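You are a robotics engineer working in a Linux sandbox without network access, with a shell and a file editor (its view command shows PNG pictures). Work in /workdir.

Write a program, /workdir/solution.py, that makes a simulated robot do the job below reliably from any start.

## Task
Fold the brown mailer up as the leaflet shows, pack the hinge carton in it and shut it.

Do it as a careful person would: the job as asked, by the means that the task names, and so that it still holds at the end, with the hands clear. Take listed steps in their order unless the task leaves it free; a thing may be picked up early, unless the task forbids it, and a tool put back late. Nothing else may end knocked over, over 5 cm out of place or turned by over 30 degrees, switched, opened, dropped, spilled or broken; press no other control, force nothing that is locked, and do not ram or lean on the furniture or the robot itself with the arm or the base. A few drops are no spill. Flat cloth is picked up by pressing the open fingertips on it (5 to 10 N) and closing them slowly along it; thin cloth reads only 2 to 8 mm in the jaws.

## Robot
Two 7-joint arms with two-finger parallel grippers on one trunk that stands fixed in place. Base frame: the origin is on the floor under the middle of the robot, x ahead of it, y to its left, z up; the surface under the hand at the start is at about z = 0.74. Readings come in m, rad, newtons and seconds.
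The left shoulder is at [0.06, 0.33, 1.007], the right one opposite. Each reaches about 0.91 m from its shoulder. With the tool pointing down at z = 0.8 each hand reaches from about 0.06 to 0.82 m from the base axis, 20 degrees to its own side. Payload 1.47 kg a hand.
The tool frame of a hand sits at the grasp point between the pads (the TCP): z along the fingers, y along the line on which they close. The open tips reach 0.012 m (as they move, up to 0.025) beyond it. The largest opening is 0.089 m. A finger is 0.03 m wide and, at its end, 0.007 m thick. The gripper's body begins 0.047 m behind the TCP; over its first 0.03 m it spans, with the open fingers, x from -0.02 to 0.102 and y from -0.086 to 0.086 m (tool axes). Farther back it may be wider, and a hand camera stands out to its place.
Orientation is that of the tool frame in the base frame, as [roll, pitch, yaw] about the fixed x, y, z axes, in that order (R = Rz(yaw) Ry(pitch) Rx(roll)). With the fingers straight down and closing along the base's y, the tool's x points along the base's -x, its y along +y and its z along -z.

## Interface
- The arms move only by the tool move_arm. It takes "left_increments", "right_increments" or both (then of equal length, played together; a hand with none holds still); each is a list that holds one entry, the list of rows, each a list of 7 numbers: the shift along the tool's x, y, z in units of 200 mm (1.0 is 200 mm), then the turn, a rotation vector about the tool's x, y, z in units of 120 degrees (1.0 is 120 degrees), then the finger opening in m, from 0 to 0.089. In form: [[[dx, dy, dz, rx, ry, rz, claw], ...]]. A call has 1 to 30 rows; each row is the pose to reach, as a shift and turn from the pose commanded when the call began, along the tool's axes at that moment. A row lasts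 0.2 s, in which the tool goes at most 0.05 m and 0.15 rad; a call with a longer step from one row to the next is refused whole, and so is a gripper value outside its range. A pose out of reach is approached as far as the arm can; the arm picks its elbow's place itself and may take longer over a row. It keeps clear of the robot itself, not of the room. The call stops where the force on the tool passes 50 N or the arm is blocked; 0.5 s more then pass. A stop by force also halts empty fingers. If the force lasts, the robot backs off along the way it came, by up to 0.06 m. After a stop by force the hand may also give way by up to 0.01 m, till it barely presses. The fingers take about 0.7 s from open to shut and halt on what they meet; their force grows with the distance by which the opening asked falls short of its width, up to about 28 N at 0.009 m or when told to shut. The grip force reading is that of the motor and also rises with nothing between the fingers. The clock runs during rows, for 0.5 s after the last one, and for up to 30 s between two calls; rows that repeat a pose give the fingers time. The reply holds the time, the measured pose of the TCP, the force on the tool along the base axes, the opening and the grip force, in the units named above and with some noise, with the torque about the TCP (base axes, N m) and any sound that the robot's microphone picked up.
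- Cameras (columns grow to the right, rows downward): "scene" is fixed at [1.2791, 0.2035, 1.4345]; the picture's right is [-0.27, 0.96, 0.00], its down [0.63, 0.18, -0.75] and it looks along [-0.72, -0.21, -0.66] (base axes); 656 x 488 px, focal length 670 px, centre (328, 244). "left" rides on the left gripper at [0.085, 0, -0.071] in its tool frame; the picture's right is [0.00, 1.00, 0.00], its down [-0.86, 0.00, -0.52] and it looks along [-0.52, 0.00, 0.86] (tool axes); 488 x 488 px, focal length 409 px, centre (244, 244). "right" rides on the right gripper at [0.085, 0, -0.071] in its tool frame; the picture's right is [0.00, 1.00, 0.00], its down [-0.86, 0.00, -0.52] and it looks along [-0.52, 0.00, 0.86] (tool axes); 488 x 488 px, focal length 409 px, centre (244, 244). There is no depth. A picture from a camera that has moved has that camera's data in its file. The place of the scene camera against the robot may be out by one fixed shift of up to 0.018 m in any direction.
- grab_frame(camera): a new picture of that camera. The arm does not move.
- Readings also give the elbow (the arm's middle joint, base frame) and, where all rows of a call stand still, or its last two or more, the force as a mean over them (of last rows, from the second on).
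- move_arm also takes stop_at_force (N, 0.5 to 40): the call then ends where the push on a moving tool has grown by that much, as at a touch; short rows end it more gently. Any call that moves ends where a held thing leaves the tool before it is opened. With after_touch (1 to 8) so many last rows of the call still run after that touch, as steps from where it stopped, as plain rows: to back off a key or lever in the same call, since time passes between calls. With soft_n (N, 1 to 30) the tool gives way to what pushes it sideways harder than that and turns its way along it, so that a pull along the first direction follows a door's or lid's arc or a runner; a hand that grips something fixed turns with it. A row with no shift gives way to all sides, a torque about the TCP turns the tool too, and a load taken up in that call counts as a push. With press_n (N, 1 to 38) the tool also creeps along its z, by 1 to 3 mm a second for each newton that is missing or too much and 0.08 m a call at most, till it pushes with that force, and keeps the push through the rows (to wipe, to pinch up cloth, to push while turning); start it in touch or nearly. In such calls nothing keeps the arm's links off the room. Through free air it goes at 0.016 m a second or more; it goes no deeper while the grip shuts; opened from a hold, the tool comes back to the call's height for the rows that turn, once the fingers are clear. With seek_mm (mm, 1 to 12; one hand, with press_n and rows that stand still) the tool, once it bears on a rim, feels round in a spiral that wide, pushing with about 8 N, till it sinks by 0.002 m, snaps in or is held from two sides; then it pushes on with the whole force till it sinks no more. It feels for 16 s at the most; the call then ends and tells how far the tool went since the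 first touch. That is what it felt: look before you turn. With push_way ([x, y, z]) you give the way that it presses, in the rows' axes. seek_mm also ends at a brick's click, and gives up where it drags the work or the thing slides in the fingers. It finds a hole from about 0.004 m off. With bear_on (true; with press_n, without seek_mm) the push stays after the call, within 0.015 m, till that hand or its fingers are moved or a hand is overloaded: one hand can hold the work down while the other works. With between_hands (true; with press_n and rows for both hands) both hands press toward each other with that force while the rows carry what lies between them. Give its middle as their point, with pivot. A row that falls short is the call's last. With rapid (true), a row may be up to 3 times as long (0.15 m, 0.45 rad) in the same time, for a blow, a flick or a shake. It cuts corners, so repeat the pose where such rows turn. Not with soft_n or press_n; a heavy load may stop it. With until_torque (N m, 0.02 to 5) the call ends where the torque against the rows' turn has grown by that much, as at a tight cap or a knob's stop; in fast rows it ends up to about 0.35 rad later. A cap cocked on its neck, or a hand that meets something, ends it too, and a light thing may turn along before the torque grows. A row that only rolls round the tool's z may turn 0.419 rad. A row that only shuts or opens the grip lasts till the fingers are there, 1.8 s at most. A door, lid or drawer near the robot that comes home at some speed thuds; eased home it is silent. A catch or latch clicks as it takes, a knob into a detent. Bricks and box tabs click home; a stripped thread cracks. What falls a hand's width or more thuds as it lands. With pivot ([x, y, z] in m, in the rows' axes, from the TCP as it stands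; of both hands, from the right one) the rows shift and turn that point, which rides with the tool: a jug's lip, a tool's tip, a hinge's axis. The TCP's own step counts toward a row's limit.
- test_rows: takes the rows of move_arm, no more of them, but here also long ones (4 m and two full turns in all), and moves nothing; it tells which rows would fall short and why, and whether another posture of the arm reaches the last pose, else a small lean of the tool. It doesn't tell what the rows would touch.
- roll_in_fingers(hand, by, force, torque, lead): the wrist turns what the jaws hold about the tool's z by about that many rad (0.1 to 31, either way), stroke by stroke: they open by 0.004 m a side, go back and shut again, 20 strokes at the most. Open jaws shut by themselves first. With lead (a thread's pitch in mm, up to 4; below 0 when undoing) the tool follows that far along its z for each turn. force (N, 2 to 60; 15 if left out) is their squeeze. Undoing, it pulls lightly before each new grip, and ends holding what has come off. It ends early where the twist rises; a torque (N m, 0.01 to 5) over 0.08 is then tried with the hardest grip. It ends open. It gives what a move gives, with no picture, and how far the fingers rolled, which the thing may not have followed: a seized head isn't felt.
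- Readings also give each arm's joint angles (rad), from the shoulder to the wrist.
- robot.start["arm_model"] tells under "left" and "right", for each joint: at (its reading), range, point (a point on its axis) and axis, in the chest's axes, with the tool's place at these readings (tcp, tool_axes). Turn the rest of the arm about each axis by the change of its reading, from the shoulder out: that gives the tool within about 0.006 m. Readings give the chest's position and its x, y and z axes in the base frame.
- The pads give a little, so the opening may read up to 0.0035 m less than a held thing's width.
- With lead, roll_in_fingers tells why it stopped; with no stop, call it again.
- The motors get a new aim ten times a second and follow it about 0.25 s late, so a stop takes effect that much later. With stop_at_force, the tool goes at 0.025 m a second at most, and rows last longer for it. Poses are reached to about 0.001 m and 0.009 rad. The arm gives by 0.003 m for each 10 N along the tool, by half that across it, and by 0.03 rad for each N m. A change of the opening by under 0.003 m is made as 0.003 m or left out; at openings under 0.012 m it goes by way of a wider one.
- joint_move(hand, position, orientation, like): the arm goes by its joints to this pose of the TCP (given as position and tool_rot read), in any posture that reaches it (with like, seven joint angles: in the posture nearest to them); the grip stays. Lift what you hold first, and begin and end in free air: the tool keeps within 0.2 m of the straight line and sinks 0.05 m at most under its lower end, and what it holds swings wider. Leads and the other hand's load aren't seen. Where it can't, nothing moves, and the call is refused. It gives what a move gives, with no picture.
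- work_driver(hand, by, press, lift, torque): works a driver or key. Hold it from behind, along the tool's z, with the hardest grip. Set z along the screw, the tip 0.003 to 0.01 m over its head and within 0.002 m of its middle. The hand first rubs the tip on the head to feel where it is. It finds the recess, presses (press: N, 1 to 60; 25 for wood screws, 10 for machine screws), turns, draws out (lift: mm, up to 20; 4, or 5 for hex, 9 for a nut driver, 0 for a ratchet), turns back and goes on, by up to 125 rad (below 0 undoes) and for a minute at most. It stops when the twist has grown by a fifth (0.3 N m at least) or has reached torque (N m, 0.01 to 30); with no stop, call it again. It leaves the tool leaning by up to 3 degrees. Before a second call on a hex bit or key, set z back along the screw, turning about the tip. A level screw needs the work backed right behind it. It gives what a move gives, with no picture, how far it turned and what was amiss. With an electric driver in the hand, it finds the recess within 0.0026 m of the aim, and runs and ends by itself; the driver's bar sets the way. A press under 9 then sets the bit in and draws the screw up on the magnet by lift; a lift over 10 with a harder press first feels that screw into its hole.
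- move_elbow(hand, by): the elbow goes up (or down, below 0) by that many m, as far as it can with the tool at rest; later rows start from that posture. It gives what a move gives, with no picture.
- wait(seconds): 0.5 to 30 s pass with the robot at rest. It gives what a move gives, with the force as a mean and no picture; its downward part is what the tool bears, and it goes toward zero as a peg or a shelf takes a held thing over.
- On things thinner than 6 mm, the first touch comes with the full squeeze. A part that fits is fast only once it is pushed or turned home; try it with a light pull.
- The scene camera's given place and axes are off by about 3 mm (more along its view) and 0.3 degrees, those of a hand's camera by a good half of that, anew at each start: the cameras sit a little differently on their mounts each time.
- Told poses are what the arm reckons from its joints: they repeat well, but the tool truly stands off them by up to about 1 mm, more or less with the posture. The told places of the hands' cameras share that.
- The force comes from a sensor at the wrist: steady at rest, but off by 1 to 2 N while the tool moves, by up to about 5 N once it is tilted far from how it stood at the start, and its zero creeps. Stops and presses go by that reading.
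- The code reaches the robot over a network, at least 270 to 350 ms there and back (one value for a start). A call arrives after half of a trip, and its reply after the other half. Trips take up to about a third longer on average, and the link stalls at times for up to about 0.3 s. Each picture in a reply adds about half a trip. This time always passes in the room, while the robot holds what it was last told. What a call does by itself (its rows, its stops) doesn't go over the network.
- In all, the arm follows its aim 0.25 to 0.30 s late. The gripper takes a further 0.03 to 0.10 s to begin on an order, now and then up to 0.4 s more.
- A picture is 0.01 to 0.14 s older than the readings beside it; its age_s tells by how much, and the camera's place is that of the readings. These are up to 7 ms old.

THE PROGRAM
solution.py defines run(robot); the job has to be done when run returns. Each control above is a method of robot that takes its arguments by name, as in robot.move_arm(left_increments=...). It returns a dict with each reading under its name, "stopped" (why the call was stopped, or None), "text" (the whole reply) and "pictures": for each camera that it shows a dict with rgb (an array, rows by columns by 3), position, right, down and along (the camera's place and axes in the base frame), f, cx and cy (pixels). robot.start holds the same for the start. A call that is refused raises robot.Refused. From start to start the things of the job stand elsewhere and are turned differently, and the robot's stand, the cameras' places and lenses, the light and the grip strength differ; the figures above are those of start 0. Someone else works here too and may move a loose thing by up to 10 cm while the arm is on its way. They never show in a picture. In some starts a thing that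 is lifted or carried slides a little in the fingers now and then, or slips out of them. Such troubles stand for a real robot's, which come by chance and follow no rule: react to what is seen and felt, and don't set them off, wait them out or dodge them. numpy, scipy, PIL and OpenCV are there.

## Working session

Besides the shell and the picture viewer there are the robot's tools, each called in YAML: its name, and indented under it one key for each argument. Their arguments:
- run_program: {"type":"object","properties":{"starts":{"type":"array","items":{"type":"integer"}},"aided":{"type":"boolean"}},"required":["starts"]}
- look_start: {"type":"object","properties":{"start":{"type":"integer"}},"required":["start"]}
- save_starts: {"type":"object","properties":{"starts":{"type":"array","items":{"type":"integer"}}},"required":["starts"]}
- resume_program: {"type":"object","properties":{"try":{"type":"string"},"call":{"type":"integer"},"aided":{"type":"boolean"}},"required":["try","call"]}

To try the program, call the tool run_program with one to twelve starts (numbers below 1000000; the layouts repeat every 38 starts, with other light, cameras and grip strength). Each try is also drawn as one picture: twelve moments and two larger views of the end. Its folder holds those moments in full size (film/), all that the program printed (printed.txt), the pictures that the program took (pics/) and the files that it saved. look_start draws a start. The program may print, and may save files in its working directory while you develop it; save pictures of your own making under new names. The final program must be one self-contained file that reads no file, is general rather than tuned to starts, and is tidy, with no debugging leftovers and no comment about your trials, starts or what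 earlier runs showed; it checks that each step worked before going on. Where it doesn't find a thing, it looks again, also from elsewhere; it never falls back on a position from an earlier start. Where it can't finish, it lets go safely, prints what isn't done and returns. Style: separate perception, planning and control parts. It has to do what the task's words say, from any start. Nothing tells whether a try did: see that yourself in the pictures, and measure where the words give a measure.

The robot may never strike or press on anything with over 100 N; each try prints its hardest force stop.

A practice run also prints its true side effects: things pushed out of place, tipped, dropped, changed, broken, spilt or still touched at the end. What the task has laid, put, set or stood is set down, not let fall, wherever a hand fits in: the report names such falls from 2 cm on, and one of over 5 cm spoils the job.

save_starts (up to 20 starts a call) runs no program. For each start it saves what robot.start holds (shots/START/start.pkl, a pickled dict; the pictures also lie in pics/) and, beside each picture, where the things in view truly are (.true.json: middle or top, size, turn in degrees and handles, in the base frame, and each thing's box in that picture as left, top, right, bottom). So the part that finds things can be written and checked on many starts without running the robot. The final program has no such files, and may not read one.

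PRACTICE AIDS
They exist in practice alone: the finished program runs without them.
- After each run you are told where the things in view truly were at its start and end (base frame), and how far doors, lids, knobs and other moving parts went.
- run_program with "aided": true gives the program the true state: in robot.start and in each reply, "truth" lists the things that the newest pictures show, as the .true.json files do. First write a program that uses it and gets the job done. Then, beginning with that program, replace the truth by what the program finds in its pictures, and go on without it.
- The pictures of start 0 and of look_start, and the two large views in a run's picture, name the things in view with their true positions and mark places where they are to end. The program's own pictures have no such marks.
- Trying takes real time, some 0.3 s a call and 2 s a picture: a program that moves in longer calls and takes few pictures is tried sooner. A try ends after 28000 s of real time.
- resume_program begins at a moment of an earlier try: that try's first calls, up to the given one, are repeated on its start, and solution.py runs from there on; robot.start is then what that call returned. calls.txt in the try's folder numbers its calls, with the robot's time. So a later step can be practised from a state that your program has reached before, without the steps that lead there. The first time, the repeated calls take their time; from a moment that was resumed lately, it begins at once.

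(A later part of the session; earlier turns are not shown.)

```bash
cd /workdir; cat src/f_planner.py
```

```text
# ----------------------------------------------------------------------------------------------
# Planning, second part: what the arms can reach and what they have to keep clear of.
# A rating of 1 or more means room enough, and one under 0 a collision.
# ----------------------------------------------------------------------------------------------

WORKER = {1: 'right', -1: 'left'}
END = {'right': 1, 'left': -1}
PACKER = 'left'


def gap_between(balls, others):
    distances = np.linalg.norm(balls[:, None, :3] - others[None, :, :3], axis=2)
    return (distances - balls[:, 3:] - others[:, 3]).min()


def card_balls(mailer, names=PANELS):
    rims = [np.linspace(rim, np.roll(rim, 1, axis=0), 4, endpoint=False).reshape(-1, 3)
            for rim in map(mailer.outline, names)]
    points = np.vstack(rims)
    return np.column_stack([points, np.full(len(points), CARD)])


def thinned(stops):
    """The stops that differ enough to be worth a check."""
    kept = [stops[0]]
    for one in stops[1:-1]:
        step = inverse(kept[-1][0]) @ one[0]
        if np.linalg.norm(step[:3, 3]) > 30 or np.trace(step[:3, :3]) < 1 + 2 * cos(9):
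            kept.append(one)
    return kept + stops[1:][-1:]


def rated(options, rate):
    """The first option with room enough, or else the one with the most room, after its rating."""
    found = -np.inf, None
    for option in options:
        found = max(found, (rate(option), option), key=lambda pair: pair[0])
        if found[0] >= 1:
            break
    return found


def best(options, rate):
    rating, option = rated(options, rate)
    if rating < 0:
        raise Trouble('there is no room for the arms')
    return option


class Planner:
    def __init__(self, arms):
        self.arms, self.things = arms, {}

    def room(self, balls, ignore=()):
        """The least gap between balls and the things on the table."""
        balls = balls.reshape(-1, 4)
        return min([(block.distance(balls[:, :3]) - balls[:, 3]).min()
                    for name, block in self.things.items() if name not in ignore], default=np.inf)

    def sweep(self, hand, stops, onward=False, ignore=()):
        """Rates one arm on its way along stops, and gives the balls that it fills at each and its first joints."""
        kinematics, stops = self.arms.kinematics[hand], thinned(stops)
        frames, found = [frame for frame, _ in stops], (-np.inf, None, None)
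        for swivel in (0.0, -0.5, 0.5, -1.0, 1.0):
            track = kinematics.follow(self.arms.joints(hand), frames) if onward else kinematics.track(frames, swivel)
            if track is None:
                break
            bodies = np.array([kinematics.body(joints, opening) for joints, (_, opening) in zip(track, stops)])
            lowest = (bodies[:, 4:, 2] - bodies[:, 4:, 3]).min() - TABLE
            fixed = min(kinematics.slack(track) / 20, (lowest + 2) / 6, self.room(bodies[:, :GRIPPER], ignore) / 20)
            links = self.room(bodies[:, GRIPPER:], ignore) / 25
            rating = min(fixed, links, (kinematics.margin(track) - 0.07) / 0.18)
            if rating > found[0]:
                found = rating, bodies, track[0]
            if onward or rating >= min(1, fixed) or (swivel == 0 and links >= 1):
                break
        return found

    def rate(self, hand, stops, other=None, ignore=()):
        """Rates a stroke while the other arm fills the balls `other`."""
        rating, bodies, _ = self.sweep(hand, stops, ignore=ignore)
        if rating < 0 or other is None:
            return rating
        return min(rating, (gap_between(np.vstack(bodies), other) + 5) / 20)

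    def rate_pair(self, hand, stops, resting):
        """Rates a stroke while the other hand stays at the last of the stops `resting`."""
        rating, bodies, _ = self.sweep(other_hand(hand), resting)
        return rating if rating < 0 else min(rating, self.rate(hand, stops, bodies[-1]))

    @staticmethod
    def slide(mailer, station):
        """Places of the mailer on its way to a station: it goes away from the leaflet before it turns."""
        turning = wrap(station.yaw - mailer.yaw)
        way = np.hypot(station.x - mailer.x, station.y - mailer.y)
        places = []
        for share in steps(0, 1, 1 / max(2, way / 15, abs(turning) / 4)):
            along, about = min(1, share / 0.4), max(0, (share - 0.2) / 0.8)
            places.append(Mailer(mailer.x + along * (station.x - mailer.x), mailer.y + along * (station.y - mailer.y),
                                 mailer.yaw + about * turning, mailer.angles))
        return places

    def rate_slide(self, hand, grip, mailer, station, before=(), then=()):
        """Rates sliding the mailer to a station by a grip, and gives the balls that the arm fills last."""
        places = self.slide(mailer, station)
        stops = [(place.frame @ grip[0], grip[1]) for place in places]
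        rating, bodies, _ = self.sweep(hand, moved(mailer.frame, before) + stops + moved(station.frame, then), not before)
        if rating < 0:
            return rating, None
        gaps = [self.room(card_balls(place)) for place in places[::2] + [station]]
        return min(rating, gaps[-1] / 15, 1 + (min(gaps) - min(gaps[0] - 2, 15)) / 15), bodies[-1]

    def wall_hold(self, hand, mailer, opening):
        """The best grip on the front wall: clear of the other arm, and with the camera clear of the side."""
        end = END[hand]
        side = card_balls(mailer, [(name, end) for name in ('outer', 'top', 'inner')])

        def rate(grip):
            stops = moved(mailer.frame, wall_entry(mailer, grip, opening))
            return min(self.rate(hand, stops, self.arms.body(other_hand(hand))),
                       gap_between(gripper_balls(*stops[-1])[6:], side) / 10)

        return best([wall_grip(end, lean, 1, place) for lean, place in ((25, 32), (8, 24), (8, 32))], rate)

    def outlook(self, hand, views, coming=()):
        """The best of some viewpoints, clear of the other arm and of its coming stops."""
        other = self.sweep(other_hand(hand), coming, ignore=('carton',))[1] if coming else self.arms.body(other_hand(hand))
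        return best(views, lambda one: self.rate(hand, [one], other.reshape(-1, 4)))

    def post(self, hand, mailer, coming=()):
        """Where a hand watches its side of the mailer from."""
        end = END[hand]
        places = ((180, 270, 60), (200, 300, 20), (150, 320, 0), (220, 300, -60), (100, 340, 0), (260, 340, 40), (260, 340, 140))
        return self.outlook(hand, [viewpoint(mailer.frame[:3, 3], -90 * end, out, up, -end * back)
                                   for out, up, back in places], coming)

    def stations(self, mailer, here=True):
        """Places for the mailer clear of the leaflet, with its lid toward the robot; the likeliest first."""
        if here:
            yield mailer
        y = self.things['leaflet'].frame[1, 3] + 372
        offsets = [(dx, dy, turning) for dx in (0, -40, 40) for dy in (0, 20) for turning in (0, -15, 15, -30, 30)]
        for dx, dy, turning in sorted(offsets, key=lambda one: abs(one[0]) / 35 + one[1] / 11 + abs(one[2]) / 15):
            yield Mailer(480 + dx, y + dy, -90 + turning, mailer.angles)

    def rate_carton(self, hand, stops, mailer):
        """Rates a stroke at the carton, which has to keep clear of the mailer."""
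        return self.rate(hand, rows_through(stops[0], stops[1:]), card_balls(mailer), ('carton',))

    def rate_carry(self, hand, carton, stops, mailer):
        """Rates taking the carton along stops."""
        held = inverse(stops[0][0]) @ carton.frame
        centres = np.vstack([apply(frame @ held, (-25 * X, 25 * X)) for frame, _ in rows_through(stops[0], stops, 15)])
        balls = np.column_stack([centres, np.full(len(centres), 33)])
        gaps = [min(self.room(pair, ('carton',)), gap_between(pair, card_balls(mailer))) for pair in balls.reshape(-1, 2, 4)]
        rating = 1 + (min(gaps) - min(gaps[0] - 2, 25)) / 20
        return rating if rating < 0 else min(rating, self.rate_carton(hand, [raised(stops[0], 50), *stops], mailer))

    def way_in(self, carton, mailer):
        """The rating of the best way to pack the carton from above, with its first stops and the flip of the hand."""
        def ways():
            for sign, flip in itertools.product((1, -1), (-1, 1)):
                grip = carton_grip(carton, sign)
                yield [grip, raised(grip, 8)] + moved(mailer.frame, sum(packing(flip)[:2], [])), flip

        def rate(way):
            stops, _ = way
            rating = self.rate(PACKER, rows_through(stops[0], stops[1:]), ignore=('carton',))
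            if rating >= 0:
                rating = min(rating, self.rate_carton(PACKER, [raised(stops[0], up, WIDE) for up in (70, 0)], mailer))
            return rating if rating < 0 else min(rating, self.rate_carry(PACKER, carton, stops[:3], mailer))

        return rated(ways(), rate)

    def drag(self, carton, mailer):
        """The hand and the two stops with which a fingertip draws the carton toward the front of the mailer."""
        centre = carton.frame[:3, 3]
        way = (apply(mailer.frame, 175 * Y) - centre) * (1, 1, 0)
        ahead = 25 * np.sign(carton.frame[:3, 0] @ way)

        def drags():
            for longest, (lean, place), veer in itertools.product((130, 55), ((30, 0), (45, 0), (50, ahead), (60, ahead)), (0, -25, -50, 30)):
                step = min(longest, np.linalg.norm(way)) * bearing(heading(way) + veer)
                for hand, aside in (('left', 0), ('right', -15), ('right', -28)):
                    facing = bearing(heading(centre - self.arms.kinematics[hand].shoulder) + aside)
                    touch = carton_touch(carton, place, facing, lean)
                    yield hand, [touch, *moved(shift(step), [touch])]

        return best(drags(), lambda one: self.rate_carry(one[0], carton, one[1], mailer))

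    def route(self, hand, goal, mailer, ignore=()):
        """Joints by way of which an arm gets to the joints `goal` without touching anything."""
        kinematics, begin = self.arms.kinematics[hand], self.arms.joints(hand)
        others = np.vstack([self.arms.body(other_hand(hand)), card_balls(mailer)])

        def lifted(joints):
            tool = kinematics.forward(joints)[0]
            return kinematics.solve(shift(max(40, TABLE + 330 - tool[2, 3]) * Z) @ tool, joints)[0]

        def backed(joints):
            return kinematics.solve(kinematics.forward(joints)[0] @ shift(-110 * Z), joints)[0]

        def gaps(joints):
            body = kinematics.body(joints, self.arms.opening(hand))
            return [self.room(body, ignore), gap_between(body, others), (body[:, 2] - body[:, 3]).min() - TABLE]

        needed = np.minimum(30, np.minimum(gaps(begin), gaps(goal)) - 3)

        def rate(route):
            along = [gaps(joints) for first, last in zip([begin, *route], route)
                     for joints in np.linspace(first, last, 4 + int(abs(last - first).max() / 0.15))]
            return 1 + ((np.min(along, axis=0) - needed) / np.maximum(needed, 10)).min()

        rest = kinematics.track([rest_pose(hand)])[0]
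        routes = [[*out, *between, *into, goal] for out in ([], [lifted(begin)], [backed(begin)])
                  for between in ([], [rest]) for into in ([], [lifted(goal)], [backed(goal)])]
        return best(sorted(routes, key=len), rate)


def rest_pose(hand):
    return pose(axes(-Z, X), (400, 380 if hand == 'left' else -380, TABLE + 370))


def viewpoint(target, side, out, up, aside=0.0):
    """Open jaws from which the hand's camera sees a target from the bearing `side`."""
    way = bearing(side)
    lean = np.degrees(np.arctan2(out + 40, up + 90)) - 22
    return stop(target + out * way + aside * np.cross(Z, way) + up * Z, leaning(way, lean), way, WIDE)
```

```bash
cd /workdir; sed -n 1,300p src/g_job.py
```

```text
# ----------------------------------------------------------------------------------------------
# Control. With the lid toward the robot, each hand works on the end of the mailer on its side
# while the other holds the front wall.
# ----------------------------------------------------------------------------------------------

class Hands:
    """The moves that all steps share. Stops are in the mailer's frame unless said otherwise."""

    def __init__(self, arms, eyes):
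        self.arms, self.eyes, self.planner = arms, eyes, Planner(arms)
        self.mailer = None
        self.holds = {}
        self.attempt = 0

    @property
    def holder(self):
        return next((hand for hand, hold in self.holds.items() if hold == 'wall'), None)

    @property
    def loose(self):
        return not {'wall', 'side', 'press'} & set(self.holds.values())

    @property
    def firm(self):
        """Whether the front wall is kept upright, by a hand or by a finished side."""
        return not self.loose or self.mailer.angles['inner', 1] > 70

    def placed(self, stops):
        return moved(self.mailer.frame, stops)

    def where(self, hand):
        return inverse(self.mailer.frame) @ self.arms.told[hand][0], self.arms.told[hand][1]

    def tip(self, hand):
        """Where the fingertips of a shut hand truly are."""
        return apply(inverse(self.mailer.frame) @ self.arms.tool(hand), finger_reach(0) * Z)

    def push(self, hand):
        return self.mailer.frame[:3, :3].T @ self.arms.force(hand)

    def stroke(self, hand, stops, **options):
        self.arms.move(hand, self.placed(stops), **options)

    def creep(self, hand, stops, force=7):
        """Goes slowly along stops (base frame), and tells whether the fingers have run into something."""
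        return bool(self.arms.play(hand, rows_through(self.arms.told[hand], stops, 5), stop_at_force=force))

    def travel(self, hand, stops, ignore=()):
        """Takes a free hand to the first of these stops (base frame) in a posture that suits them all."""
        goal = self.planner.sweep(hand, stops, ignore=ignore)[2]
        if goal is None:
            raise Trouble('the hand cannot get there')
        if abs(stops[0][1] - self.arms.told[hand][1]) > 3:
            self.arms.play(hand, [(self.arms.told[hand][0], stops[0][1])])
        if abs(self.arms.joints(hand) - goal).max() > 0.04:
            for joints in self.planner.route(hand, goal, self.mailer, ignore):
                self.arms.jump(hand, joints)

    def park(self, hand):
        if np.linalg.norm(self.arms.tool(hand)[:3, 3] - rest_pose(hand)[:3, 3]) > 20:
            self.travel(hand, [(rest_pose(hand), self.arms.told[hand][1])])

    def view(self, hand, target, sides):
        """Aims the camera of a free hand at a point, from the first of these bearings that it can."""
        views = [viewpoint(target, side, out, up) for out, up in ((80, 310), (30, 340), (150, 360)) for side in sides]
        self.travel(hand, [self.planner.outlook(hand, views)])

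    def watch(self, hand, coming=()):
        self.travel(hand, [self.planner.post(hand, self.mailer, coming)])

    def outlooks(self, still):
        """Takes the free hands from one place to the next from which they see the mailer."""
        free = [hand for hand in HANDS if hand not in self.holds]
        if still:
            yield
        for hand in free:
            self.watch(hand)
        yield
        for hand in free:
            self.view(hand, self.mailer.frame[:3, 3], [-END[hand] * side for side in (30, 60, 90)])
            yield

    def look(self, changes=None, still=False):
        """Finds the mailer anew. `changes` are the angles that the last stroke should have left."""
        if self.holder and self.arms.opening(self.holder) < 0.3:
            self.let_go(self.holder)
        before, self.mailer = self.mailer, self.mailer.copy(changes)
        if self.holder:
            self.mailer = self.mailer.held_by(self.arms.tool(self.holder))
        for _ in self.outlooks(still):
            found = self.eyes.mailer(self.mailer, before, bool(self.holder))
            if found:
                self.mailer = found
                return
        self.mailer = before
        raise Trouble('the mailer is not to be seen')

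    def check_place(self):
        """A mailer that no hand holds may have been moved."""
        planned = self.mailer
        self.look(still=True)
        if planned.offset(self.mailer) > 25:
            raise Trouble('the mailer has been moved')

    def reach(self, strokes):
        """Takes hands to the beginnings of their strokes (hand -> stops), and makes sure of the mailer's place."""
        def go():
            for hand, stops in placed.items():
                self.travel(hand, stops)

        placed = {hand: self.placed(stops) for hand, stops in strokes.items()}
        go()
        if self.loose:
            self.check_place()
            go()

    def bear_on(self, hand, spot, force):
        self.travel(hand, self.placed([raised(spot, 110), spot]))
        self.holds[hand] = 'press'
        self.stroke(hand, [raised(spot, 110), raised(spot, 12), spot])
        self.arms.bear(hand, force)

    def let_go(self, hand):
        """Takes the load off a hand, opens it if it grips something, and draws it back."""
        hold, opening = self.holds.pop(hand, None), self.arms.opening(hand)
        if hold == 'carton' and opening > CARTON[1] - 5:
            self.creep(hand, [raised(self.arms.told[hand], -75)], 4)
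        if hold in ('wall', 'side') or opening > self.arms.told[hand][1] + 1:
            opening = min(WIDE, opening + {'wall': 17 if self.firm else 29, 'side': 50}.get(hold, 12))
        here = self.arms.tool(hand), opening
        ways = [[drawn_back(here, 12), raised(drawn_back(here, back), 120 - back)] for back in (120, 55, 15)]
        way = rated(ways[::-1] if hold in ('press', 'stop') else ways, lambda stops: self.planner.sweep(hand, stops, True, ('carton',))[0])[1]
        self.arms.move(hand, [here] * 3 + (way or ways[1]))

    def clear_off(self):
        """Lets go of everything and takes both hands out of the way, the one that does not hold first."""
        for hand in sorted(HANDS, key=lambda hand: hand in self.holds):
            if hand in self.holds or self.arms.tool(hand)[2, 3] < TABLE + 220:
                self.let_go(hand)
        for hand in HANDS:
            self.park(hand)

    def take_hold(self, hand, grip, opening, then=()):
        entry = wall_entry(self.mailer, grip, opening)
        self.reach({hand: entry + list(then)})
        self.stroke(hand, entry[:2])
        if self.creep(hand, self.placed(entry[2:])):
            raise Trouble('the fingers have run into something at the front wall')
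        self.stroke(hand, [(grip[0], opening * share) for share in (0.7, 0.45, 0.2, 0, 0)])
        self.holds[hand] = 'wall'
        if not 0.3 < self.arms.opening(hand) < 5:
            raise Trouble('the front wall is not in the jaws')

    def hold_with(self, hand):
        """Has this hand hold the front wall, and the other let go."""
        other = other_hand(hand)
        if self.holds.get(hand) != 'wall':
            if hand in self.holds:
                self.let_go(hand)
            opening = 22 if self.holder or self.mailer.angles['inner', 1] > 70 else 44
            self.take_hold(hand, self.planner.wall_hold(hand, self.mailer, opening), opening)
        if other in self.holds:
            self.let_go(other)

    def slide_to(self, station):
        if station is not self.mailer:
            grip = self.where(self.holder)
            self.arms.move(self.holder, [(place.frame @ grip[0], 0.0) for place in self.planner.slide(self.mailer, station)])
            self.mailer = station
            self.look()
            if not self.holder or station.offset(self.mailer) > 30:
                raise Trouble('the mailer has slipped in the fingers')

    def set_up(self, hand, strokes, then=lambda station: 1):
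        """Has the other hand hold the mailer where this one has room for one of the strokes, and says for which."""
        holder = other_hand(hand)
        self.hold_with(holder)
        grip = self.where(holder)

        def rate(option):
            station, variant = option
            rating, body = self.planner.rate_slide(holder, grip, self.mailer, station)
            if rating >= 0:
                rating = min(rating, self.planner.rate(hand, moved(station.frame, strokes[variant]), body))
            return (rating if rating < 0 else min(rating, then(station))) * (1.3 if station is self.mailer else 1)

        station, variant = best(itertools.product(self.planner.stations(self.mailer), strokes), rate)
        if station is not self.mailer:
            self.park(hand)
            self.slide_to(station)
        return variant

    def feel_height(self, hand, stop_at, level):
        """Lowers a fingertip on what lies at about this level, and gives the height that it gets down to."""
        self.stroke(hand, [stop_at(level + up) for up in (20, 8, 4, 0, -4)])
        return self.tip(hand)[2]

    def feel_edge(self, hand, stop_at, way, reach, force):
        """Presses a fingertip on an edge that lies about `reach` out along `way`.

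        Gives how far out the edge truly lies, and by how much the two arms give under the force.
        """
        self.stroke(hand, [stop_at(reach + 9)], stride=4)
        free, holder = self.push(hand) @ way, self.tip(other_hand(hand))
        reach -= force / 2.2
        for _ in range(7):
            self.stroke(hand, [stop_at(reach)], stride=4)
            felt = self.push(hand) @ way - free
            if abs(felt - force) < 0.17 * force:
                lag = self.tip(hand) - apply(self.where(hand)[0], finger_reach(0) * Z)
                give = (lag + holder - self.tip(other_hand(hand))) @ way
                return reach + give, give
            reach -= np.clip((force - felt) / 1.8, -4, 5)
        raise Trouble('the edge of the card is not where it was seen')


class Job(Hands):
    """The steps of the leaflet, the packing and the shutting."""

    def survey(self):
        """Finds the things, and learns how the cameras sit from views of the flat blank."""
        for hand in HANDS:
            frame = self.arms.told[hand][0]
            self.arms.move(hand, [(shift(max(0, TABLE + 380 - frame[2, 3]) * Z) @ frame, WIDE)])
        self.mailer, things = self.eyes.survey()
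        self.planner.things = things

    def fold_front(self):
        """One hand pins the floor while the other lifts the front wall by its edge and folds it up."""
        def whole(sway, place, flip):
            return [front_blade(place, flip, 112, 110), front_blade(place, flip, 112, 0)] + front_stroke(place, flip, sway)

        sway, place, flip = best(itertools.product((0, -12, -22, 12), (30, -30), (1, -1)),
                                 lambda option: self.planner.rate('left', self.placed(whole(*option))))
        swept = np.vstack(self.planner.sweep('left', self.placed(whole(sway, place, flip)))[1])
        spots = [pin((place, -15), bearing(toward), lean, bearing(toward + roll))
                 for lean, rolls in ((20, (0, 90, -90)), (33, (90, -90)), (45, (90, -90)))
                 for toward in (-90, -125, -155) for roll in rolls]
        spot = best(spots, lambda one: self.planner.rate('right', self.placed([raised(one, 110), one]), swept))
        self.park('right')
        self.reach({'left': whole(sway, place, flip), 'right': [raised(spot, 110), spot]})
        self.bear_on('right', spot, 26)
        blade, edge = functools.partial(front_blade, place, flip), HALF_WIDTH + WALL
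        if self.mailer.angles['front'] < 14:
            low = self.feel_height('left', lambda up: blade(edge - 20, up), CARD) - CARD - 1.2 - 0.6 * self.attempt
            self.stroke('left', [blade(edge - 20, 9), blade(edge + 9, 9)])
            edge, give = self.feel_edge('left', lambda out: blade(out, low), Y, edge, 14)
            self.stroke('left', front_pry(place, flip, edge - WALL, give, low))
        self.stroke('left', front_stroke(place, flip, sway, edge - WALL))
        self.let_go('right')
        self.look({'front': 73})

    def break_back(self):
        """Starts the back wall's crease: the wall is pinned and the floor swung up."""
        spots = [pin((55, -75), bearing(toward), 42, bearing(toward + roll)) for toward in (-30, -55) for roll in (-90, 90)]
        grips = [wall_grip(-1, lean, flip) for lean in (10, 30) for flip in (-1, 1)]

        def rate_spot(station, spot, body):
            return self.planner.rate('right', moved(station.frame, [raised(spot, 110), spot]), body)

        def rate(option):
            station, grip = option
            rating, body = self.planner.rate_slide('left', grip, self.mailer, station, wall_entry(self.mailer, grip, 44),
                                                   floor_tilt(grip))
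            return rating if rating < 0 else min(rating, rated(spots, lambda spot: 1.5 * rate_spot(station, spot, body))[0])

        station, grip = best(itertools.product(self.planner.stations(self.mailer, False), grips), rate)
        onward = [(place.frame @ grip[0], 0.0) for place in self.planner.slide(self.mailer, station)]
        self.park('right')
        self.take_hold('left', grip, 44, moved(inverse(self.mailer.frame), onward + moved(station.frame, floor_tilt(grip))))
        self.slide_to(station)
        tilt = floor_tilt(self.where('left'))
        body = self.planner.sweep('left', self.placed(tilt), True)[1][-1]
        self.bear_on('right', best(spots, lambda spot: rate_spot(self.mailer, spot, body)), 24)
        self.stroke('left', tilt + tilt[:5:-2] + [tilt[6]])
        self.let_go('right')
        self.stroke('left', tilt[5::-1])
        self.look({'back': 27})

    def fold_back(self):
        """One hand pins a side while the other draws the back wall up by the tuck."""
        self.hold_with('left')
        grip, spot = self.where('left'), pin((122, 10), X, 45, Y)

        def rate(option):
            station, stroke = option
            rating, _ = self.planner.rate_slide('left', grip, self.mailer, station)
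            return rating if rating < 0 else min(rating, self.planner.rate_pair(
                'left', moved(station.frame, stroke), moved(station.frame, [raised(spot, 110), spot])))

        strokes = [back_stroke(self.mailer, 35, flip) for flip in (-1, 1)]
        station, stroke = best(itertools.product(self.planner.stations(self.mailer), strokes), rate)
        self.slide_to(station)
        self.bear_on('right', spot, 18)
        self.let_go('left')
        self.reach({'left': stroke})
        self.stroke('left', stroke)
        self.look({'back': 64, 'front': 73})
```

```bash
cd /workdir; sed -n 301,570p src/g_job.py
```

```text
    def fold_ear(self, wall, end):
        hand = WORKER[end]
        self.set_up(hand, {0: sum(ear_stroke(self.mailer, wall, end), [])})
        there, back = ear_stroke(self.mailer, wall, end)
        self.reach({hand: there + back})
        self.stroke(hand, there)
        self.stroke(hand, back)
        self.look({(wall + ' ear', end): 88} | ({'back': 50} if wall == 'back' else {}))

    def lift_side(self, end):
        hand = WORKER[end]
        blade = functools.partial(side_blade, end, 25)
        whole = [blade(SIDE_END + 14, 90), *sum(side_lift(end), [])]
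        self.set_up(hand, {0: whole})
        self.reach({hand: whole})
        low = self.feel_height(hand, lambda up: blade(SIDE_END + 14, up), 0) - 0.5
        edge, give = self.feel_edge(hand, lambda out: blade(out, low), end * X, SIDE_END, 6)
        for stroke in side_lift(end, edge - SIDE_END + HALF_LENGTH, give, low):
            self.stroke(hand, stroke)
        self.look({('outer', end): 42, ('top', end): 11})

    def hold_ears(self, end):
        """Keeps both long walls upright with one hand, so that the other is free for the first side."""
        def rate_rolls(station):
            return min(self.planner.rate_pair(WORKER[side], moved(station.frame, side_scoop(side) + side_roll(side)),
                                              moved(station.frame, [side_vice(-side, 9)])) for side in (1, -1))

        hand = WORKER[end]
        self.set_up(hand, {0: notch_stroke(self.mailer, end)}, rate_rolls)
        stroke = notch_stroke(self.mailer, end)
        self.reach({hand: stroke})
        free = self.push(hand)
        self.stroke(hand, stroke)
        self.holds[hand] = 'press'
        for _ in range(2):
            step = np.clip((self.push(hand) - free - 20 * Z) / 2.2, -4, 4) * (0, 1, 1)
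            self.stroke(hand, moved(shift(step), [self.where(hand)]))
        if (self.push(hand) - free)[2] < 10:
            raise Trouble('the fingers have missed the ears')
        self.let_go(other_hand(hand))

    def hold_side(self, end):
        """Has a hand hold its finished double wall, and the other let go."""
        hand = WORKER[end]
        if self.holds.get(hand) != 'side':
            entry = [side_vice(end, 36, 130), side_vice(end, 36)]
            self.reach({hand: entry})
            self.stroke(hand, entry)
            self.pinch_side(end)
        if other_hand(hand) in self.holds:
            self.let_go(other_hand(hand))

    def pinch_side(self, end):
        hand = WORKER[end]
        self.holds[hand] = 'side'
        for opening in (32, 26, 21, 17, 13, 9):
            self.stroke(hand, [side_vice(end, opening)])
        self.stroke(hand, [(side_vice(end, 9)[0], 0.0)] * 3)
        if not 7.5 < self.arms.opening(hand) < 11:
            raise Trouble('the double wall has not come together')

    def roll_side(self, end):
        """Rolls a side over its ears and pinches it till its tab is in the slot. The hand keeps its hold."""
        hand = WORKER[end]
        if self.mailer.angles['outer', end] < 12:
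            self.lift_side(end)
        if self.mailer.angles['inner', -end] > 70:
            self.hold_side(-end)
        else:
            self.hold_ears(-end)
        scoop, roll = side_scoop(end), side_roll(end)
        self.look({'back': 88, 'front': 90})
        self.reach({hand: scoop + roll})
        self.stroke(hand, scoop)
        self.stroke(hand, roll)
        self.pinch_side(end)
        self.mailer = self.mailer.copy({('outer', end): 90, ('top', end): 80, ('inner', end): 100})

    def seat_side(self, end):
        """Lets go of a double wall and presses it down flat."""
        hand = WORKER[end]
        if self.holds.get(hand) != 'side':
            self.hold_side(end)
        loose = side_vice(end, 9)[0], 60.0
        self.stroke(hand, [loose] * 4 + [raised(loose, 62)] + [side_top(end, 68)] * 4)
        del self.holds[hand]
        self.stroke(hand, [side_top(end, 56), side_top(end, 47.5)], stride=3)
        self.stroke(hand, [side_top(end, 60), side_top(end, 130)])
        self.look({('outer', end): 90, ('top', end): 90, ('inner', end): 90})

    def fold_tuck(self):
        hand = WORKER[-1]
        entry, there, back = tuck_stroke(self.mailer, -1)
        self.set_up(hand, {0: entry + there + back})
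        self.reach({hand: entry + there + back})
        self.stroke(hand, entry)
        if not 0.3 < self.arms.opening(hand) < 5:
            raise Trouble('the tuck is not in the jaws')
        self.stroke(hand, there)
        self.stroke(hand, back)
        self.look({'tuck': 55})

    def fold_wing(self, end):
        hand = WORKER[end]
        rise = self.set_up(hand, {rise: sum(wing_stroke(self.mailer, end, rise), []) for rise in (34, 45)})
        there, back = wing_stroke(self.mailer, end, rise)
        self.reach({hand: there + back})
        self.stroke(hand, there)
        self.stroke(hand, back)
        self.look({('wing', end): 94})

    def make_room(self, rate):
        """Frees both hands, with the mailer at a place that has a good rating."""
        if rate(self.mailer) < 0.5:
            self.set_up('right', {0: [(inverse(self.mailer.frame) @ rest_pose('right'), 0.0)]}, rate)
        for hand in list(self.holds):
            self.let_go(hand)

    def find_carton(self, near=None):
        """Looks for the carton, if need be from several places."""
        targets = [] if near is None else [near.frame[:3, 3]]
        targets += [np.array([x, self.mailer.y + y, TABLE]) for x, y in ((800, -100), (self.mailer.x, 0), (650, -150))]
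        for target in (None, *targets):
            if target is not None:
                self.park('right')
                self.view('left', target, (150, 180, 120))
            carton = self.eyes.carton(self.mailer)
            if carton:
                self.planner.things['carton'] = carton
                return carton
        raise Trouble('the carton is not to be seen')

    def come_to_carton(self, hand, carton, stops):
        """Takes a hand to the first of these stops (base frame) and gives the motion that the carton has made."""
        self.travel(hand, stops, ('carton',))
        seen = self.find_carton(carton)
        yaw = wrap(heading(seen.frame[:3, 0]) - heading(carton.frame[:3, 0]), 180)
        way = seen.frame[:3, 3] - carton.frame[:3, 3]
        if np.linalg.norm(way) + abs(yaw) > 25:
            return None
        return shift(way) @ turn(Z, yaw, carton.frame[:3, 3])

    def grip_carton(self, hand, carton, stops):
        """Grips the carton at the first of these stops (base frame), unless it has been moved."""
        motion = self.come_to_carton(hand, carton, [raised(stops[0], 70, WIDE), *stops])
        if motion is None:
            return False
        grip, = moved(motion, stops[:1])
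        self.arms.move(hand, [raised(grip, height, WIDE) for height in (70, 30)])
        if self.creep(hand, [(grip[0], WIDE)]):
            raise Trouble('the fingers have run into something at the carton')
        self.arms.move(hand, [(grip[0], opening) for opening in (78, 70, 62, 54, 0, 0)])
        if abs(self.arms.opening(hand) - CARTON[1]) > 5:
            raise Trouble('the carton is not in the jaws')
        self.holds[hand] = 'carton'
        self.arms.move(hand, [raised(grip, 8)], laden=True)
        return True

    def drag_carton(self, carton):
        """Draws the carton nearer with a fingertip on its top."""
        hand, stops = self.planner.drag(carton, self.mailer)
        self.park(other_hand(hand))
        motion = self.come_to_carton(hand, carton, [raised(stops[0], 50), *stops])
        if motion is None:
            return
        touch, end = moved(motion, stops)
        self.arms.move(hand, [raised(touch, 50), raised(touch, 25), raised(touch, 12)])
        if self.creep(hand, [raised(touch, -7)], 3):
            depth = self.arms.tool(hand)[2, 3] - touch[0][2, 3] - 4
            self.arms.move(hand, [raised(touch, depth), raised(end, depth)], stride=9)
        self.arms.move(hand, [raised(self.arms.told[hand], up) for up in (15, 50)])
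        self.park(hand)

    def packed(self):
        carton = self.planner.things.get('carton')
        return bool(carton) and all(abs(apply(inverse(self.mailer.frame), carton.frame[:3, 3])[:2]) < (40, 32))

    def pack(self):
        """Brings the carton within easy reach, grips it from above and sets it down in the mailer."""
        self.make_room(lambda station: self.planner.rate(PACKER, moved(station.frame, packing(-1)[0]), ignore=('carton',)))
        for _ in range(9):
            carton = self.find_carton()
            if self.packed():
                return
            rating, way = self.planner.way_in(carton, self.mailer)
            if rating < 0.6:
                self.drag_carton(carton)
                continue
            self.park(PACKER)
            self.watch(other_hand(PACKER), way[0])
            if self.grip_carton(PACKER, carton, way[0]):
                self.put_in(PACKER, way[1])
                self.find_carton()
                return

    def put_in(self, hand, flip):
        there, down, away = packing(flip)
        self.stroke(hand, there[:1], stride=25, laden=True)
        self.check_place()
        self.stroke(hand, there, stride=20, laden=True)
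        self.creep(hand, self.placed(down), 5)
        del self.holds[hand]
        self.stroke(hand, moved(shift(self.where(hand)[0][:3, 3] - down[-1][0][:3, 3]), away))
        self.look()

    def shut(self):
        """One hand stands behind the mailer while the other shuts the lid."""
        def rate(option, station):
            end, flip = option
            return self.planner.rate_pair(WORKER[-end], moved(station.frame, sum(lid_stroke(self.mailer, flip), [])),
                                          moved(station.frame, [raised(backstop(end, 25), 70), backstop(end, 0)]))

        options = ((1, 1), (1, -1), (-1, -1), (-1, 1))
        self.planner.things.pop('carton', None)
        self.make_room(lambda station: rated(options, lambda option: rate(option, station))[0])
        end, flip = best(options, lambda option: rate(option, self.mailer))
        stopper, hand = WORKER[end], WORKER[-end]
        swing, press = lid_stroke(self.mailer, flip)
        entry = [raised(backstop(end, 25), 70)] + [backstop(end, gap) for gap in (25, 8, 0)]
        self.park(hand)
        self.reach({stopper: entry, hand: swing + press})
        self.stroke(stopper, entry)
        self.holds[stopper] = 'stop'
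        self.stroke(hand, swing)
        self.stroke(hand, press)
        self.stroke(hand, [raised(press[-1], 15), raised(press[-1], 150)])
        self.let_go(stopper)
        self.look({'lid': 89, 'tuck': 90})

    def steps(self):
        """Each step with its name and with the test that it has worked."""
        def beyond(name, angle):
            return lambda: self.mailer.angles[name] > angle

        step = functools.partial
        yield 'the front wall', self.fold_front, beyond('front', 55)
        yield "the back wall's crease", self.break_back, beyond('back', 17)
        yield 'the back wall', self.fold_back, beyond('back', 55)
        for end in (1, -1):
            for wall in ('back', 'front'):
                yield f'a {wall} ear', step(self.fold_ear, wall, end), beyond((wall + ' ear', end), 72)
            yield 'an outer side wall', step(self.lift_side, end), beyond(('outer', end), 22)
        for end in (1, -1):
            yield 'an inner side wall', step(self.roll_side, end), beyond(('inner', end), 75)
        for end in (1, -1):
            yield 'a tab', step(self.seat_side, end), lambda end=end: (
                WORKER[end] not in self.holds and self.mailer.angles['inner', end] > 75)
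        yield 'the tuck', self.fold_tuck, beyond('tuck', 35)
        for end in (-1, 1):
            yield 'a wing', step(self.fold_wing, end), beyond(('wing', end), 82)
        yield 'the packing of the carton', self.pack, self.packed
        yield 'the shutting of the lid', self.shut, lambda: min(self.mailer.angles['lid'], self.mailer.angles['tuck']) > 80

    def carry_out(self, name, step, done):
        """Tries a step till it has worked."""
        for self.attempt in range(4):
            if done():
                return
            try:
                step()
            except Trouble as trouble:
                print(f'Trouble with {name}: {trouble}')
                self.clear_off()
                self.look()
        if not done():
            raise Trouble(f'{name} has not worked')
```

```bash
cd /workdir; cat dev/aid.py dev/e18.py dev/fake.py dev/lk.py dev/p1.py dev/v1.py dev/ed.py; ls runs/045_start0 | head -80
```

```text
# ---------------- practice helpers
import pickle, json, time, traceback
np.set_printoptions(precision=1,suppress=True,linewidth=200)
TN={'front wall':'front','back wall':'back','lid':'lid','tuck flap':'tuck'}
for e_,w_ in ((1,'left'),(-1,'right')):
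    for a_,b_ in (('front ear','front ear'),('back ear','back ear'),('outer wall','outer'),('wall top','top'),('inner wall','inner'),('lid wing','wing')): TN[w_+' '+a_]=(b_,e_)
def short(n): return n if isinstance(n,str) else ''.join(w[0] for w in n[0].split())+('+' if n[1]>0 else '-')
def show(m): return '(%.1f %.1f %.1f) '%(m.x,m.y,m.yaw)+' '.join('%s=%.0f'%(short(k),v) for k,v in m.angles.items() if abs(v)>2.5)
def from_truth(things,old=None):
    T={t['name'].replace('brown mailer ',''):t for t in things}
    m=old.copy() if old else Mailer(0,0,0)
    for k,t in T.items():
        if k in TN: m.angles[TN[k]]=t['now']
    m.tilt=None
    if 'brown mailer' in T:
        t=T['brown mailer']; m.x,m.y,m.yaw=t['centre'][0]*1000,t['centre'][1]*1000,wrap(t['yaw']+180); m.tilt=t['tilt']
    m.T=T
    return m
def true_things(T):
    l=T.get('mailer leaflet',{'centre':[0.65,-0.154,0.873],'yaw':180}); c=T.get('hinge carton')
    out={'leaflet':leaflet_at(l['centre'][0]*1e3,l['centre'][1]*1e3+95,wrap(l['yaw'],180))}
    if c: out['carton']=Block(shift(np.array(c['centre'])*1e3)@turn(Z,c['yaw']),CARTON)
    return out
def first_truth(n):
    th=[]
    for c in ('scene','left','right'):
        d=json.load(open(f'/workdir/shots/{n%38}/pics/000_{c}.true.json')); th+=d if isinstance(d,list) else d.get('things',d)
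    return th
class TrueEyes:
    """truth instead of pictures; keeps the pictures with their truth for offline work"""
    def __init__(s,robot,arms): s.r=robot; s.a=arms; s.k=0; s.tag=''
    def truth(s,info,cams=('scene','left','right')):
        out=[]; pics={}
        for c in cams:
            r=s.r.grab_frame(camera=c); out+=r.get('truth',[]); p=dict(r['pictures'][c]); p['rgb']=cv2.imencode('.jpg',p['rgb'],[1,97,cv2.IMWRITE_JPEG_SAMPLING_FACTOR,0x111111])[1]; pics[c]=p
            if 'heard' in r: print('   HEARD in picture',r['heard'])
        pickle.dump(dict(pics=pics,truth=out,tag=s.tag,bodies={h:s.a.body(h) for h in HANDS},tools={h:s.a.tool(h) for h in HANDS},joints={h:s.a.joints(h) for h in HANDS},openings={h:s.a.opening(h) for h in HANDS},**info),open('look%02d.pkl'%s.k,'wb')); s.k+=1
        return out
    def survey(s):
        m=from_truth(s.r.start.get('truth',[])+s.truth({})); print('survey',show(m)); return m,true_things(m.T)
    def mailer(s,e,b,held):
        changes={k:v for k,v in e.angles.items() if v!=b.angles[k]}
        m=from_truth(s.truth(dict(expected=(e.x,e.y,e.yaw,e.angles),before=(b.x,b.y,b.yaw,b.angles),held=held)),e); d=apply(inverse(e.frame),m.frame[:3,3])
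        print('  see%d t=%.0f'%(s.k-1,s.a.reply['clock']),'off %.1f %.1f %.1f tilt %s'%(d[0],d[1],wrap(m.yaw-e.yaw),m.tilt),' '.join('%s=%.0f'%(short(k),v) for k,v in m.angles.items() if k in changes or abs(v-e.angles[k])>4),'(%.0f %.0f %.0f)'%(m.x,m.y,m.yaw)); return m
    def carton(s,m):
        c=true_things(from_truth(s.truth(dict(carton=(m.x,m.y,m.yaw,m.angles)))).T).get('carton'); print('  carton',c and (c.frame[:3,3],round(heading(c.frame[:3,0])))); return c
class LoudArms(Arms):
    job=None; loud=False
    def st(s,h):
        m=s.job.mailer; I=inverse(m.frame); T=s.tool(h); g=s.opening(h); txt=s.reply['text']; extra=''
        if 'heard' in s.reply: extra+=' HEARD '+str(s.reply['heard'])
        for w in ('short',):
            if w in txt: extra+=' ['+txt[max(0,txt.find(w)-40):txt.find(w)+40].replace('\n',' ')+']'
        return '%s%s F%s g%.1f'%(h[0],apply(I@T,(0,0,finger_reach(g))),I[:3,:3]@s.force(h),g)+('/%.0fN'%s.reply[h+'_finger_force'] if 5<g<50 else '')+(' STOP '+s.reply['stopped'][:80] if s.reply['stopped'] else '')+extra
    def play(s,h,rows,**o):
        k=s.kinematics[h]; tr=k.follow(s.joints(h),[f for f,_ in thinned([s.told[h]]+rows)])
        r=Arms.play(s,h,rows,**o)
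        if tr is not None and not r and s.job.mailer:
            dv=np.linalg.norm(k.forward(tr[-1])[1][3]-k.forward(s.joints(h))[1][3]); g=s.job.planner.room(s.body(h),('carton',))
            if dv>25 or g<12: print('   ELBOW off %.0f room %.0f'%(dv,g),h,np.round(10*tr[-1]),np.round(10*s.joints(h)))
        if s.job.mailer and (s.loud or r or 'short' in s.reply['text'] or 'heard' in s.reply):
            d=''
            if 'truth' in s.reply:
                a=s.now(); ch={k:v for k,v in a.angles.items() if abs(v-s.last.get(k,0))>1.5}; s.last|=ch
                d='box %s %.0f t%s '%(apply(inverse(s.job.mailer.frame),a.frame[:3,3])[:2],wrap(a.yaw-s.job.mailer.yaw),a.tilt)+' '.join('%s=%.0f'%(short(k),v) for k,v in ch.items())
            print('   %.0f'%s.reply['clock'],s.st(h),d)
        return r
    last={}
    seen=None
    def now(s):
        s.seen=from_truth(s.reply.get('truth',[]),s.seen or s.job.mailer); return s.seen
def chunks(job,hand,stops,n):
    for a in range(0,len(stops),n): job.stroke(hand,stops[a:a+n])
_rated=rated
def rated(options,rate):
    import sys
    r=_rated(options,rate); f=sys._getframe(1)
    if f.f_code.co_name=='best' and r[0]<0.9: print('   (%s rates %.2f)'%(f.f_back.f_code.co_name,r[0]))
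    return r
def go(job,first=0,last=99):
    for k,(name,step,done) in enumerate(job.steps()):
        if first<=k<=last:
            job.eyes.tag='%d %s'%(k,name); print('--',k,name,'t=%.0f'%job.arms.reply['clock']); job.carry_out(name,step,done)
def practice(robot,start=None,holds=None):
    """for resumed runs give the start number and what the hands hold"""
    if start is not None: robot.start['arm_model']=pickle.load(open('/workdir/shots/%d/start.pkl'%(start%38),'rb'))['arm_model']
    arms=LoudArms(robot); job=Job(arms,TrueEyes(robot,arms)); arms.job=job
    if start is None: job.survey()
    else:
        job.mailer,job.planner.things=job.eyes.survey(); job.planner.things['leaflet']=true_things(from_truth(first_truth(start)).T)['leaflet']
    for h,k in (holds or {}).items(): arms.told[h]=(arms.told[h][0],0.0); job.holds[h]=k
    return job
def run(robot):
    import contextlib
    with open('log.txt','w',buffering=1) as f, contextlib.redirect_stdout(f):
        j=practice(robot); j.arms.loud=True
        try: go(j); end='DONE '+show(j.mailer)
        except Trouble as e: end='GAVE UP %s'%e
        j.clear_off()
    print(end,[l.strip()[:110] for l in open('log.txt') if l.startswith('Trouble')])
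"""offline dry run: a robot that goes exactly where it is told; the mailer does what is expected"""
import sys,glob; sys.path.insert(0,'/workdir')
exec(''.join(open(f).read() for f in sorted(glob.glob('/workdir/src/[a-y]_*.py'))+['/workdir/dev/aid.py']))
class FakeRobot:
    Refused=KeyboardInterrupt
    def __init__(s,n):
        s.start=pickle.load(open('/workdir/shots/%d/start.pkl'%n,'rb')); s.n=n
        s.k={h:Kinematics(s.start,h) for h in HANDS}; s.q={h:np.array(s.start[h+'_joint angles']) for h in HANDS}
        s.T={h:s.k[h].forward(s.q[h])[0] for h in HANDS}; s.g={h:88. for h in HANDS}; s.t=0; s.bad=[]; s.jumps=0; s.job=None
    def reply(s):
        r=dict(clock=s.t,stopped=None,text='')
        for h in HANDS:
            names={f.name for f in traceback.extract_stack()}
            r[h+'_position']=s.T[h][:3,3]/1e3; r[h+'_tool_rot']=Rotation.from_matrix(s.T[h][:3,:3]).as_euler('xyz'); r[h+'_joint angles']=s.q[h]
            r[h+'_opening']=max(s.g[h],50 if 'grip_carton' in names or s.job.holds.get(h)=='carton' else 9 if 'pinch_side' in names else 2.5)/1e3
            r[h+'_contact_force']=np.array([0,0,20.*(s.job.holds.get(h)=='press')])
        return r
    def move_arm(s,**k):
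        for h in HANDS:
            if h+'_increments' in k:
                T0=s.T[h]; rows=k[h+'_increments'][0]
                for r in rows:
                    s.T[h]=T0@pose(Rotation.from_rotvec(np.radians(120*np.array(r[3:6]))).as_matrix(),200*np.array(r[:3])); s.g[h]=r[6]*1e3
                    s.q[h],e=s.k[h].solve(s.T[h],s.q[h])
                    if e>1: s.bad.append((h,round(e),[f.name for f in traceback.extract_stack()][-6:-3]))
        s.t+=0.2*len(rows)+0.9; return s.reply()
    def joint_move(s,hand,position,orientation,like):
        s.T[hand]=pose(Rotation.from_euler('xyz',orientation).as_matrix(),np.array(position)*1e3); s.q[hand]=np.array(like); s.t+=2.2; s.jumps+=1; return s.reply()
class FakeEyes:
    def __init__(s,n): s.m=from_truth(first_truth(n)); s.c=true_things(s.m.T)['carton']
    def survey(s): return s.m,true_things(s.m.T)
    def mailer(s,e,*a): return e.copy()
    def carton(s,m): return s.c
LOG=[]
def rated(options,rate):
    r=_rated(options,rate); f=sys._getframe(1)
    if f.f_code.co_name=='best' and r[0]<0.65: LOG.append('%s:%.2f'%(f.f_back.f_code.co_name,r[0]))
    return r
def fake(n):
    r=FakeRobot(n); a=Arms(r); e=FakeEyes(n); j=Job(a,e); r.job=j
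    j.feel_edge=lambda hand,stop_at,way,reach,force:(j.stroke(hand,[stop_at(reach)]),(reach,force/1.8))[1]; a.bear=lambda *x:None
    j.feel_height=lambda hand,stop_at,level:(j.stroke(hand,[stop_at(level)]),level)[1]
    P=j.planner; drag,put,dc=P.drag,j.put_in,j.drag_carton
    def d2(c,m):
        h,st=drag(c,m); d=st[1][0][:3,3]-st[0][0][:3,3]; e.next=Block(shift(0.9*d)@c.frame,CARTON)
        LOG.append('drag %s lean %.0f %s'%(h[0],np.degrees(np.arccos(-st[0][0][2,2])),d[:2].round())); return h,st
    def b2(c): dc(c); e.c=e.next
    def p2(*x): put(*x); e.c=carton_at(j.mailer.x,j.mailer.y,j.mailer.yaw,3)
    P.drag,j.put_in,j.drag_carton=d2,p2,b2
    j.survey(); return j,r
def dry(n):
    j,r=fake(n); out=[]; t=time.time(); last=None
    for k,(name,step,done) in enumerate(j.steps()):
        LOG.clear()
        try:
            step()
            if not done(): raise Trouble("not done")
        except Trouble as e: out.append('%d FAILS %s %s'%(k,e,LOG)); break
        p=(round(j.mailer.x),round(j.mailer.y),round(j.mailer.yaw))
        if LOG or r.bad or p!=last: out.append('%d%s%s%s'%(k,p if p!=last else '',LOG or '',r.bad[:1] or '')); r.bad=[]; last=p
    print(n,'t=%.0f jumps %d cpu %.0f'%(r.t,r.jumps,time.time()-t),' '.join(out),flush=True)
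if __name__=='__main__':
    for n in sys.argv[1:]: dry(int(n))
import sys; sys.path.insert(0,'/workdir')
_n=__name__; __name__='lk'
exec(open('/workdir/dev/fake.py').read())
def load(f):
    d=pickle.load(open(f,'rb'))
    for p in d['pics'].values(): p['rgb']=cv2.imdecode(p['rgb'],1)
    return d
def looks(run): return sorted(glob.glob('/workdir/runs/%s/look*.pkl'%run),key=lambda f:int(re.findall(r'\d+',f)[-1]))
class Rec:
    def __init__(s,d): s.d=d
    def body(s,h): return s.d['bodies'][h]
def views_of(d,cams=('scene','left','right')): return [View(c,d['pics'][c],Rec(d)) for c in cams]
E0={c:np.zeros(6) for c in ('scene','left','right')}
def draw(fig,state,view,errors,reach=2.0,zoom=1):
    im=view.colour.astype(np.uint8).copy(); im[np.isnan(view.tints['brown'])]//=2; im[np.isnan(view.tints['brown']),2]+=60
    im=cv2.resize(im,None,fx=zoom,fy=zoom,interpolation=cv2.INTER_CUBIC)
    e=Edges(fig,state,view,errors,reach)
    for p,b,k,c,s in zip(e.points,e.bare,e.known,e.contrast,e.support):
        px=(view.centre+view.focal*p[:2]/p[2]+.5)*zoom-.5
        col=(128,128,128) if not k else ((0,255,0) if c>.5 else (255,255,0) if s>.5 else (255,0,0)) if b else ((0,255,255) if s>.5 else (255,0,255))
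        cv2.circle(im,tuple((px*16).round().astype(int)),20,col,-1,cv2.LINE_AA,4)
    return im
def save(rows,scale=1):
    from PIL import Image
    rows=[np.hstack(r) for r in rows]; w=max(r.shape[1] for r in rows)
    im=np.vstack([np.pad(r,((0,0),(0,w-r.shape[1]),(0,0))) for r in rows]); Image.fromarray(im).resize((int(im.shape[1]*scale),int(im.shape[0]*scale)),Image.LANCZOS).save('/workdir/pics/m.png')
"""first finding of blank, leaflet, carton in the start pictures"""
exec(open('/workdir/dev/lk.py').read())
for n in map(int,sys.argv[1:]):
    s=pickle.load(open('shots/%d/start.pkl'%n,'rb')); a=Arms(type('R',(),{'start':s})); m=from_truth(first_truth(n)); T=m.T
    V=[View(c,s['pictures'][c],a) for c in CAMERAS]; e=Eyes(None,a); e.views=lambda:V; t=time.time()
    L=e.leaflet(V); b=e.blank(V); c=b and e.carton(b); TT=true_things(T)
    f=lambda A,B,p=360:'%s %.1f'%((A.frame[:2,3]-B.frame[:2,3]),wrap(heading(A.frame[:3,0])-heading(B.frame[:3,0]),p)) if A and B else None
    print(n,'blank',f(b,m),'leaflet',f(L,TT['leaflet']),'' if 'mailer leaflet' in T else '(no truth) %s'%e.leaflet_state,'carton',f(c,TT.get('carton')),'%.1fs'%(time.time()-t),flush=True)
exec(open('/workdir/dev/lk.py').read())
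from PIL import Image
run=sys.argv[1]; ims=[]
for k in sys.argv[2:]:
    d=load('/workdir/runs/%s/look%02d.pkl'%(run,int(k))); row=[]
    for c in ('scene','left','right'):
        im=d['pics'][c]['rgb'].copy(); cv2.putText(im,'%s %s %s'%(k,c,d['tag']),(5,15),0,0.5,(255,0,255),1); row.append(im)
    ims.append(np.hstack(row))
im=np.vstack(ims); Image.fromarray(im).resize((int(im.shape[1]*.8),int(im.shape[0]*.8)),Image.LANCZOS).save('/workdir/pics/m.png')
def sub(p,old,new):
    s=open(p).read(); assert old in s,(p,old); open(p,'w').write(s.replace(old,new))
def between(p,a,b,new):
    s=open(p).read(); i=s.index(a); j=s.index(b,i) if b else len(s); open(p,'w').write(s[:i]+new+s[j:])
calls.txt
film
film.png
log.txt
look00.pkl
look01.pkl
look02.pkl
look03.pkl
look04.pkl
look05.pkl
look06.pkl
look07.pkl
look08.pkl
look09.pkl
look10.pkl
look11.pkl
look12.pkl
look13.pkl
look14.pkl
look15.pkl
look16.pkl
look17.pkl
look18.pkl
look19.pkl
look20.pkl
look21.pkl
look22.pkl
look23.pkl
look24.pkl
look25.pkl
look26.pkl
look27.pkl
look28.pkl
look29.pkl
look30.pkl
look31.pkl
look32.pkl
pics
printed.txt
solution.py
```

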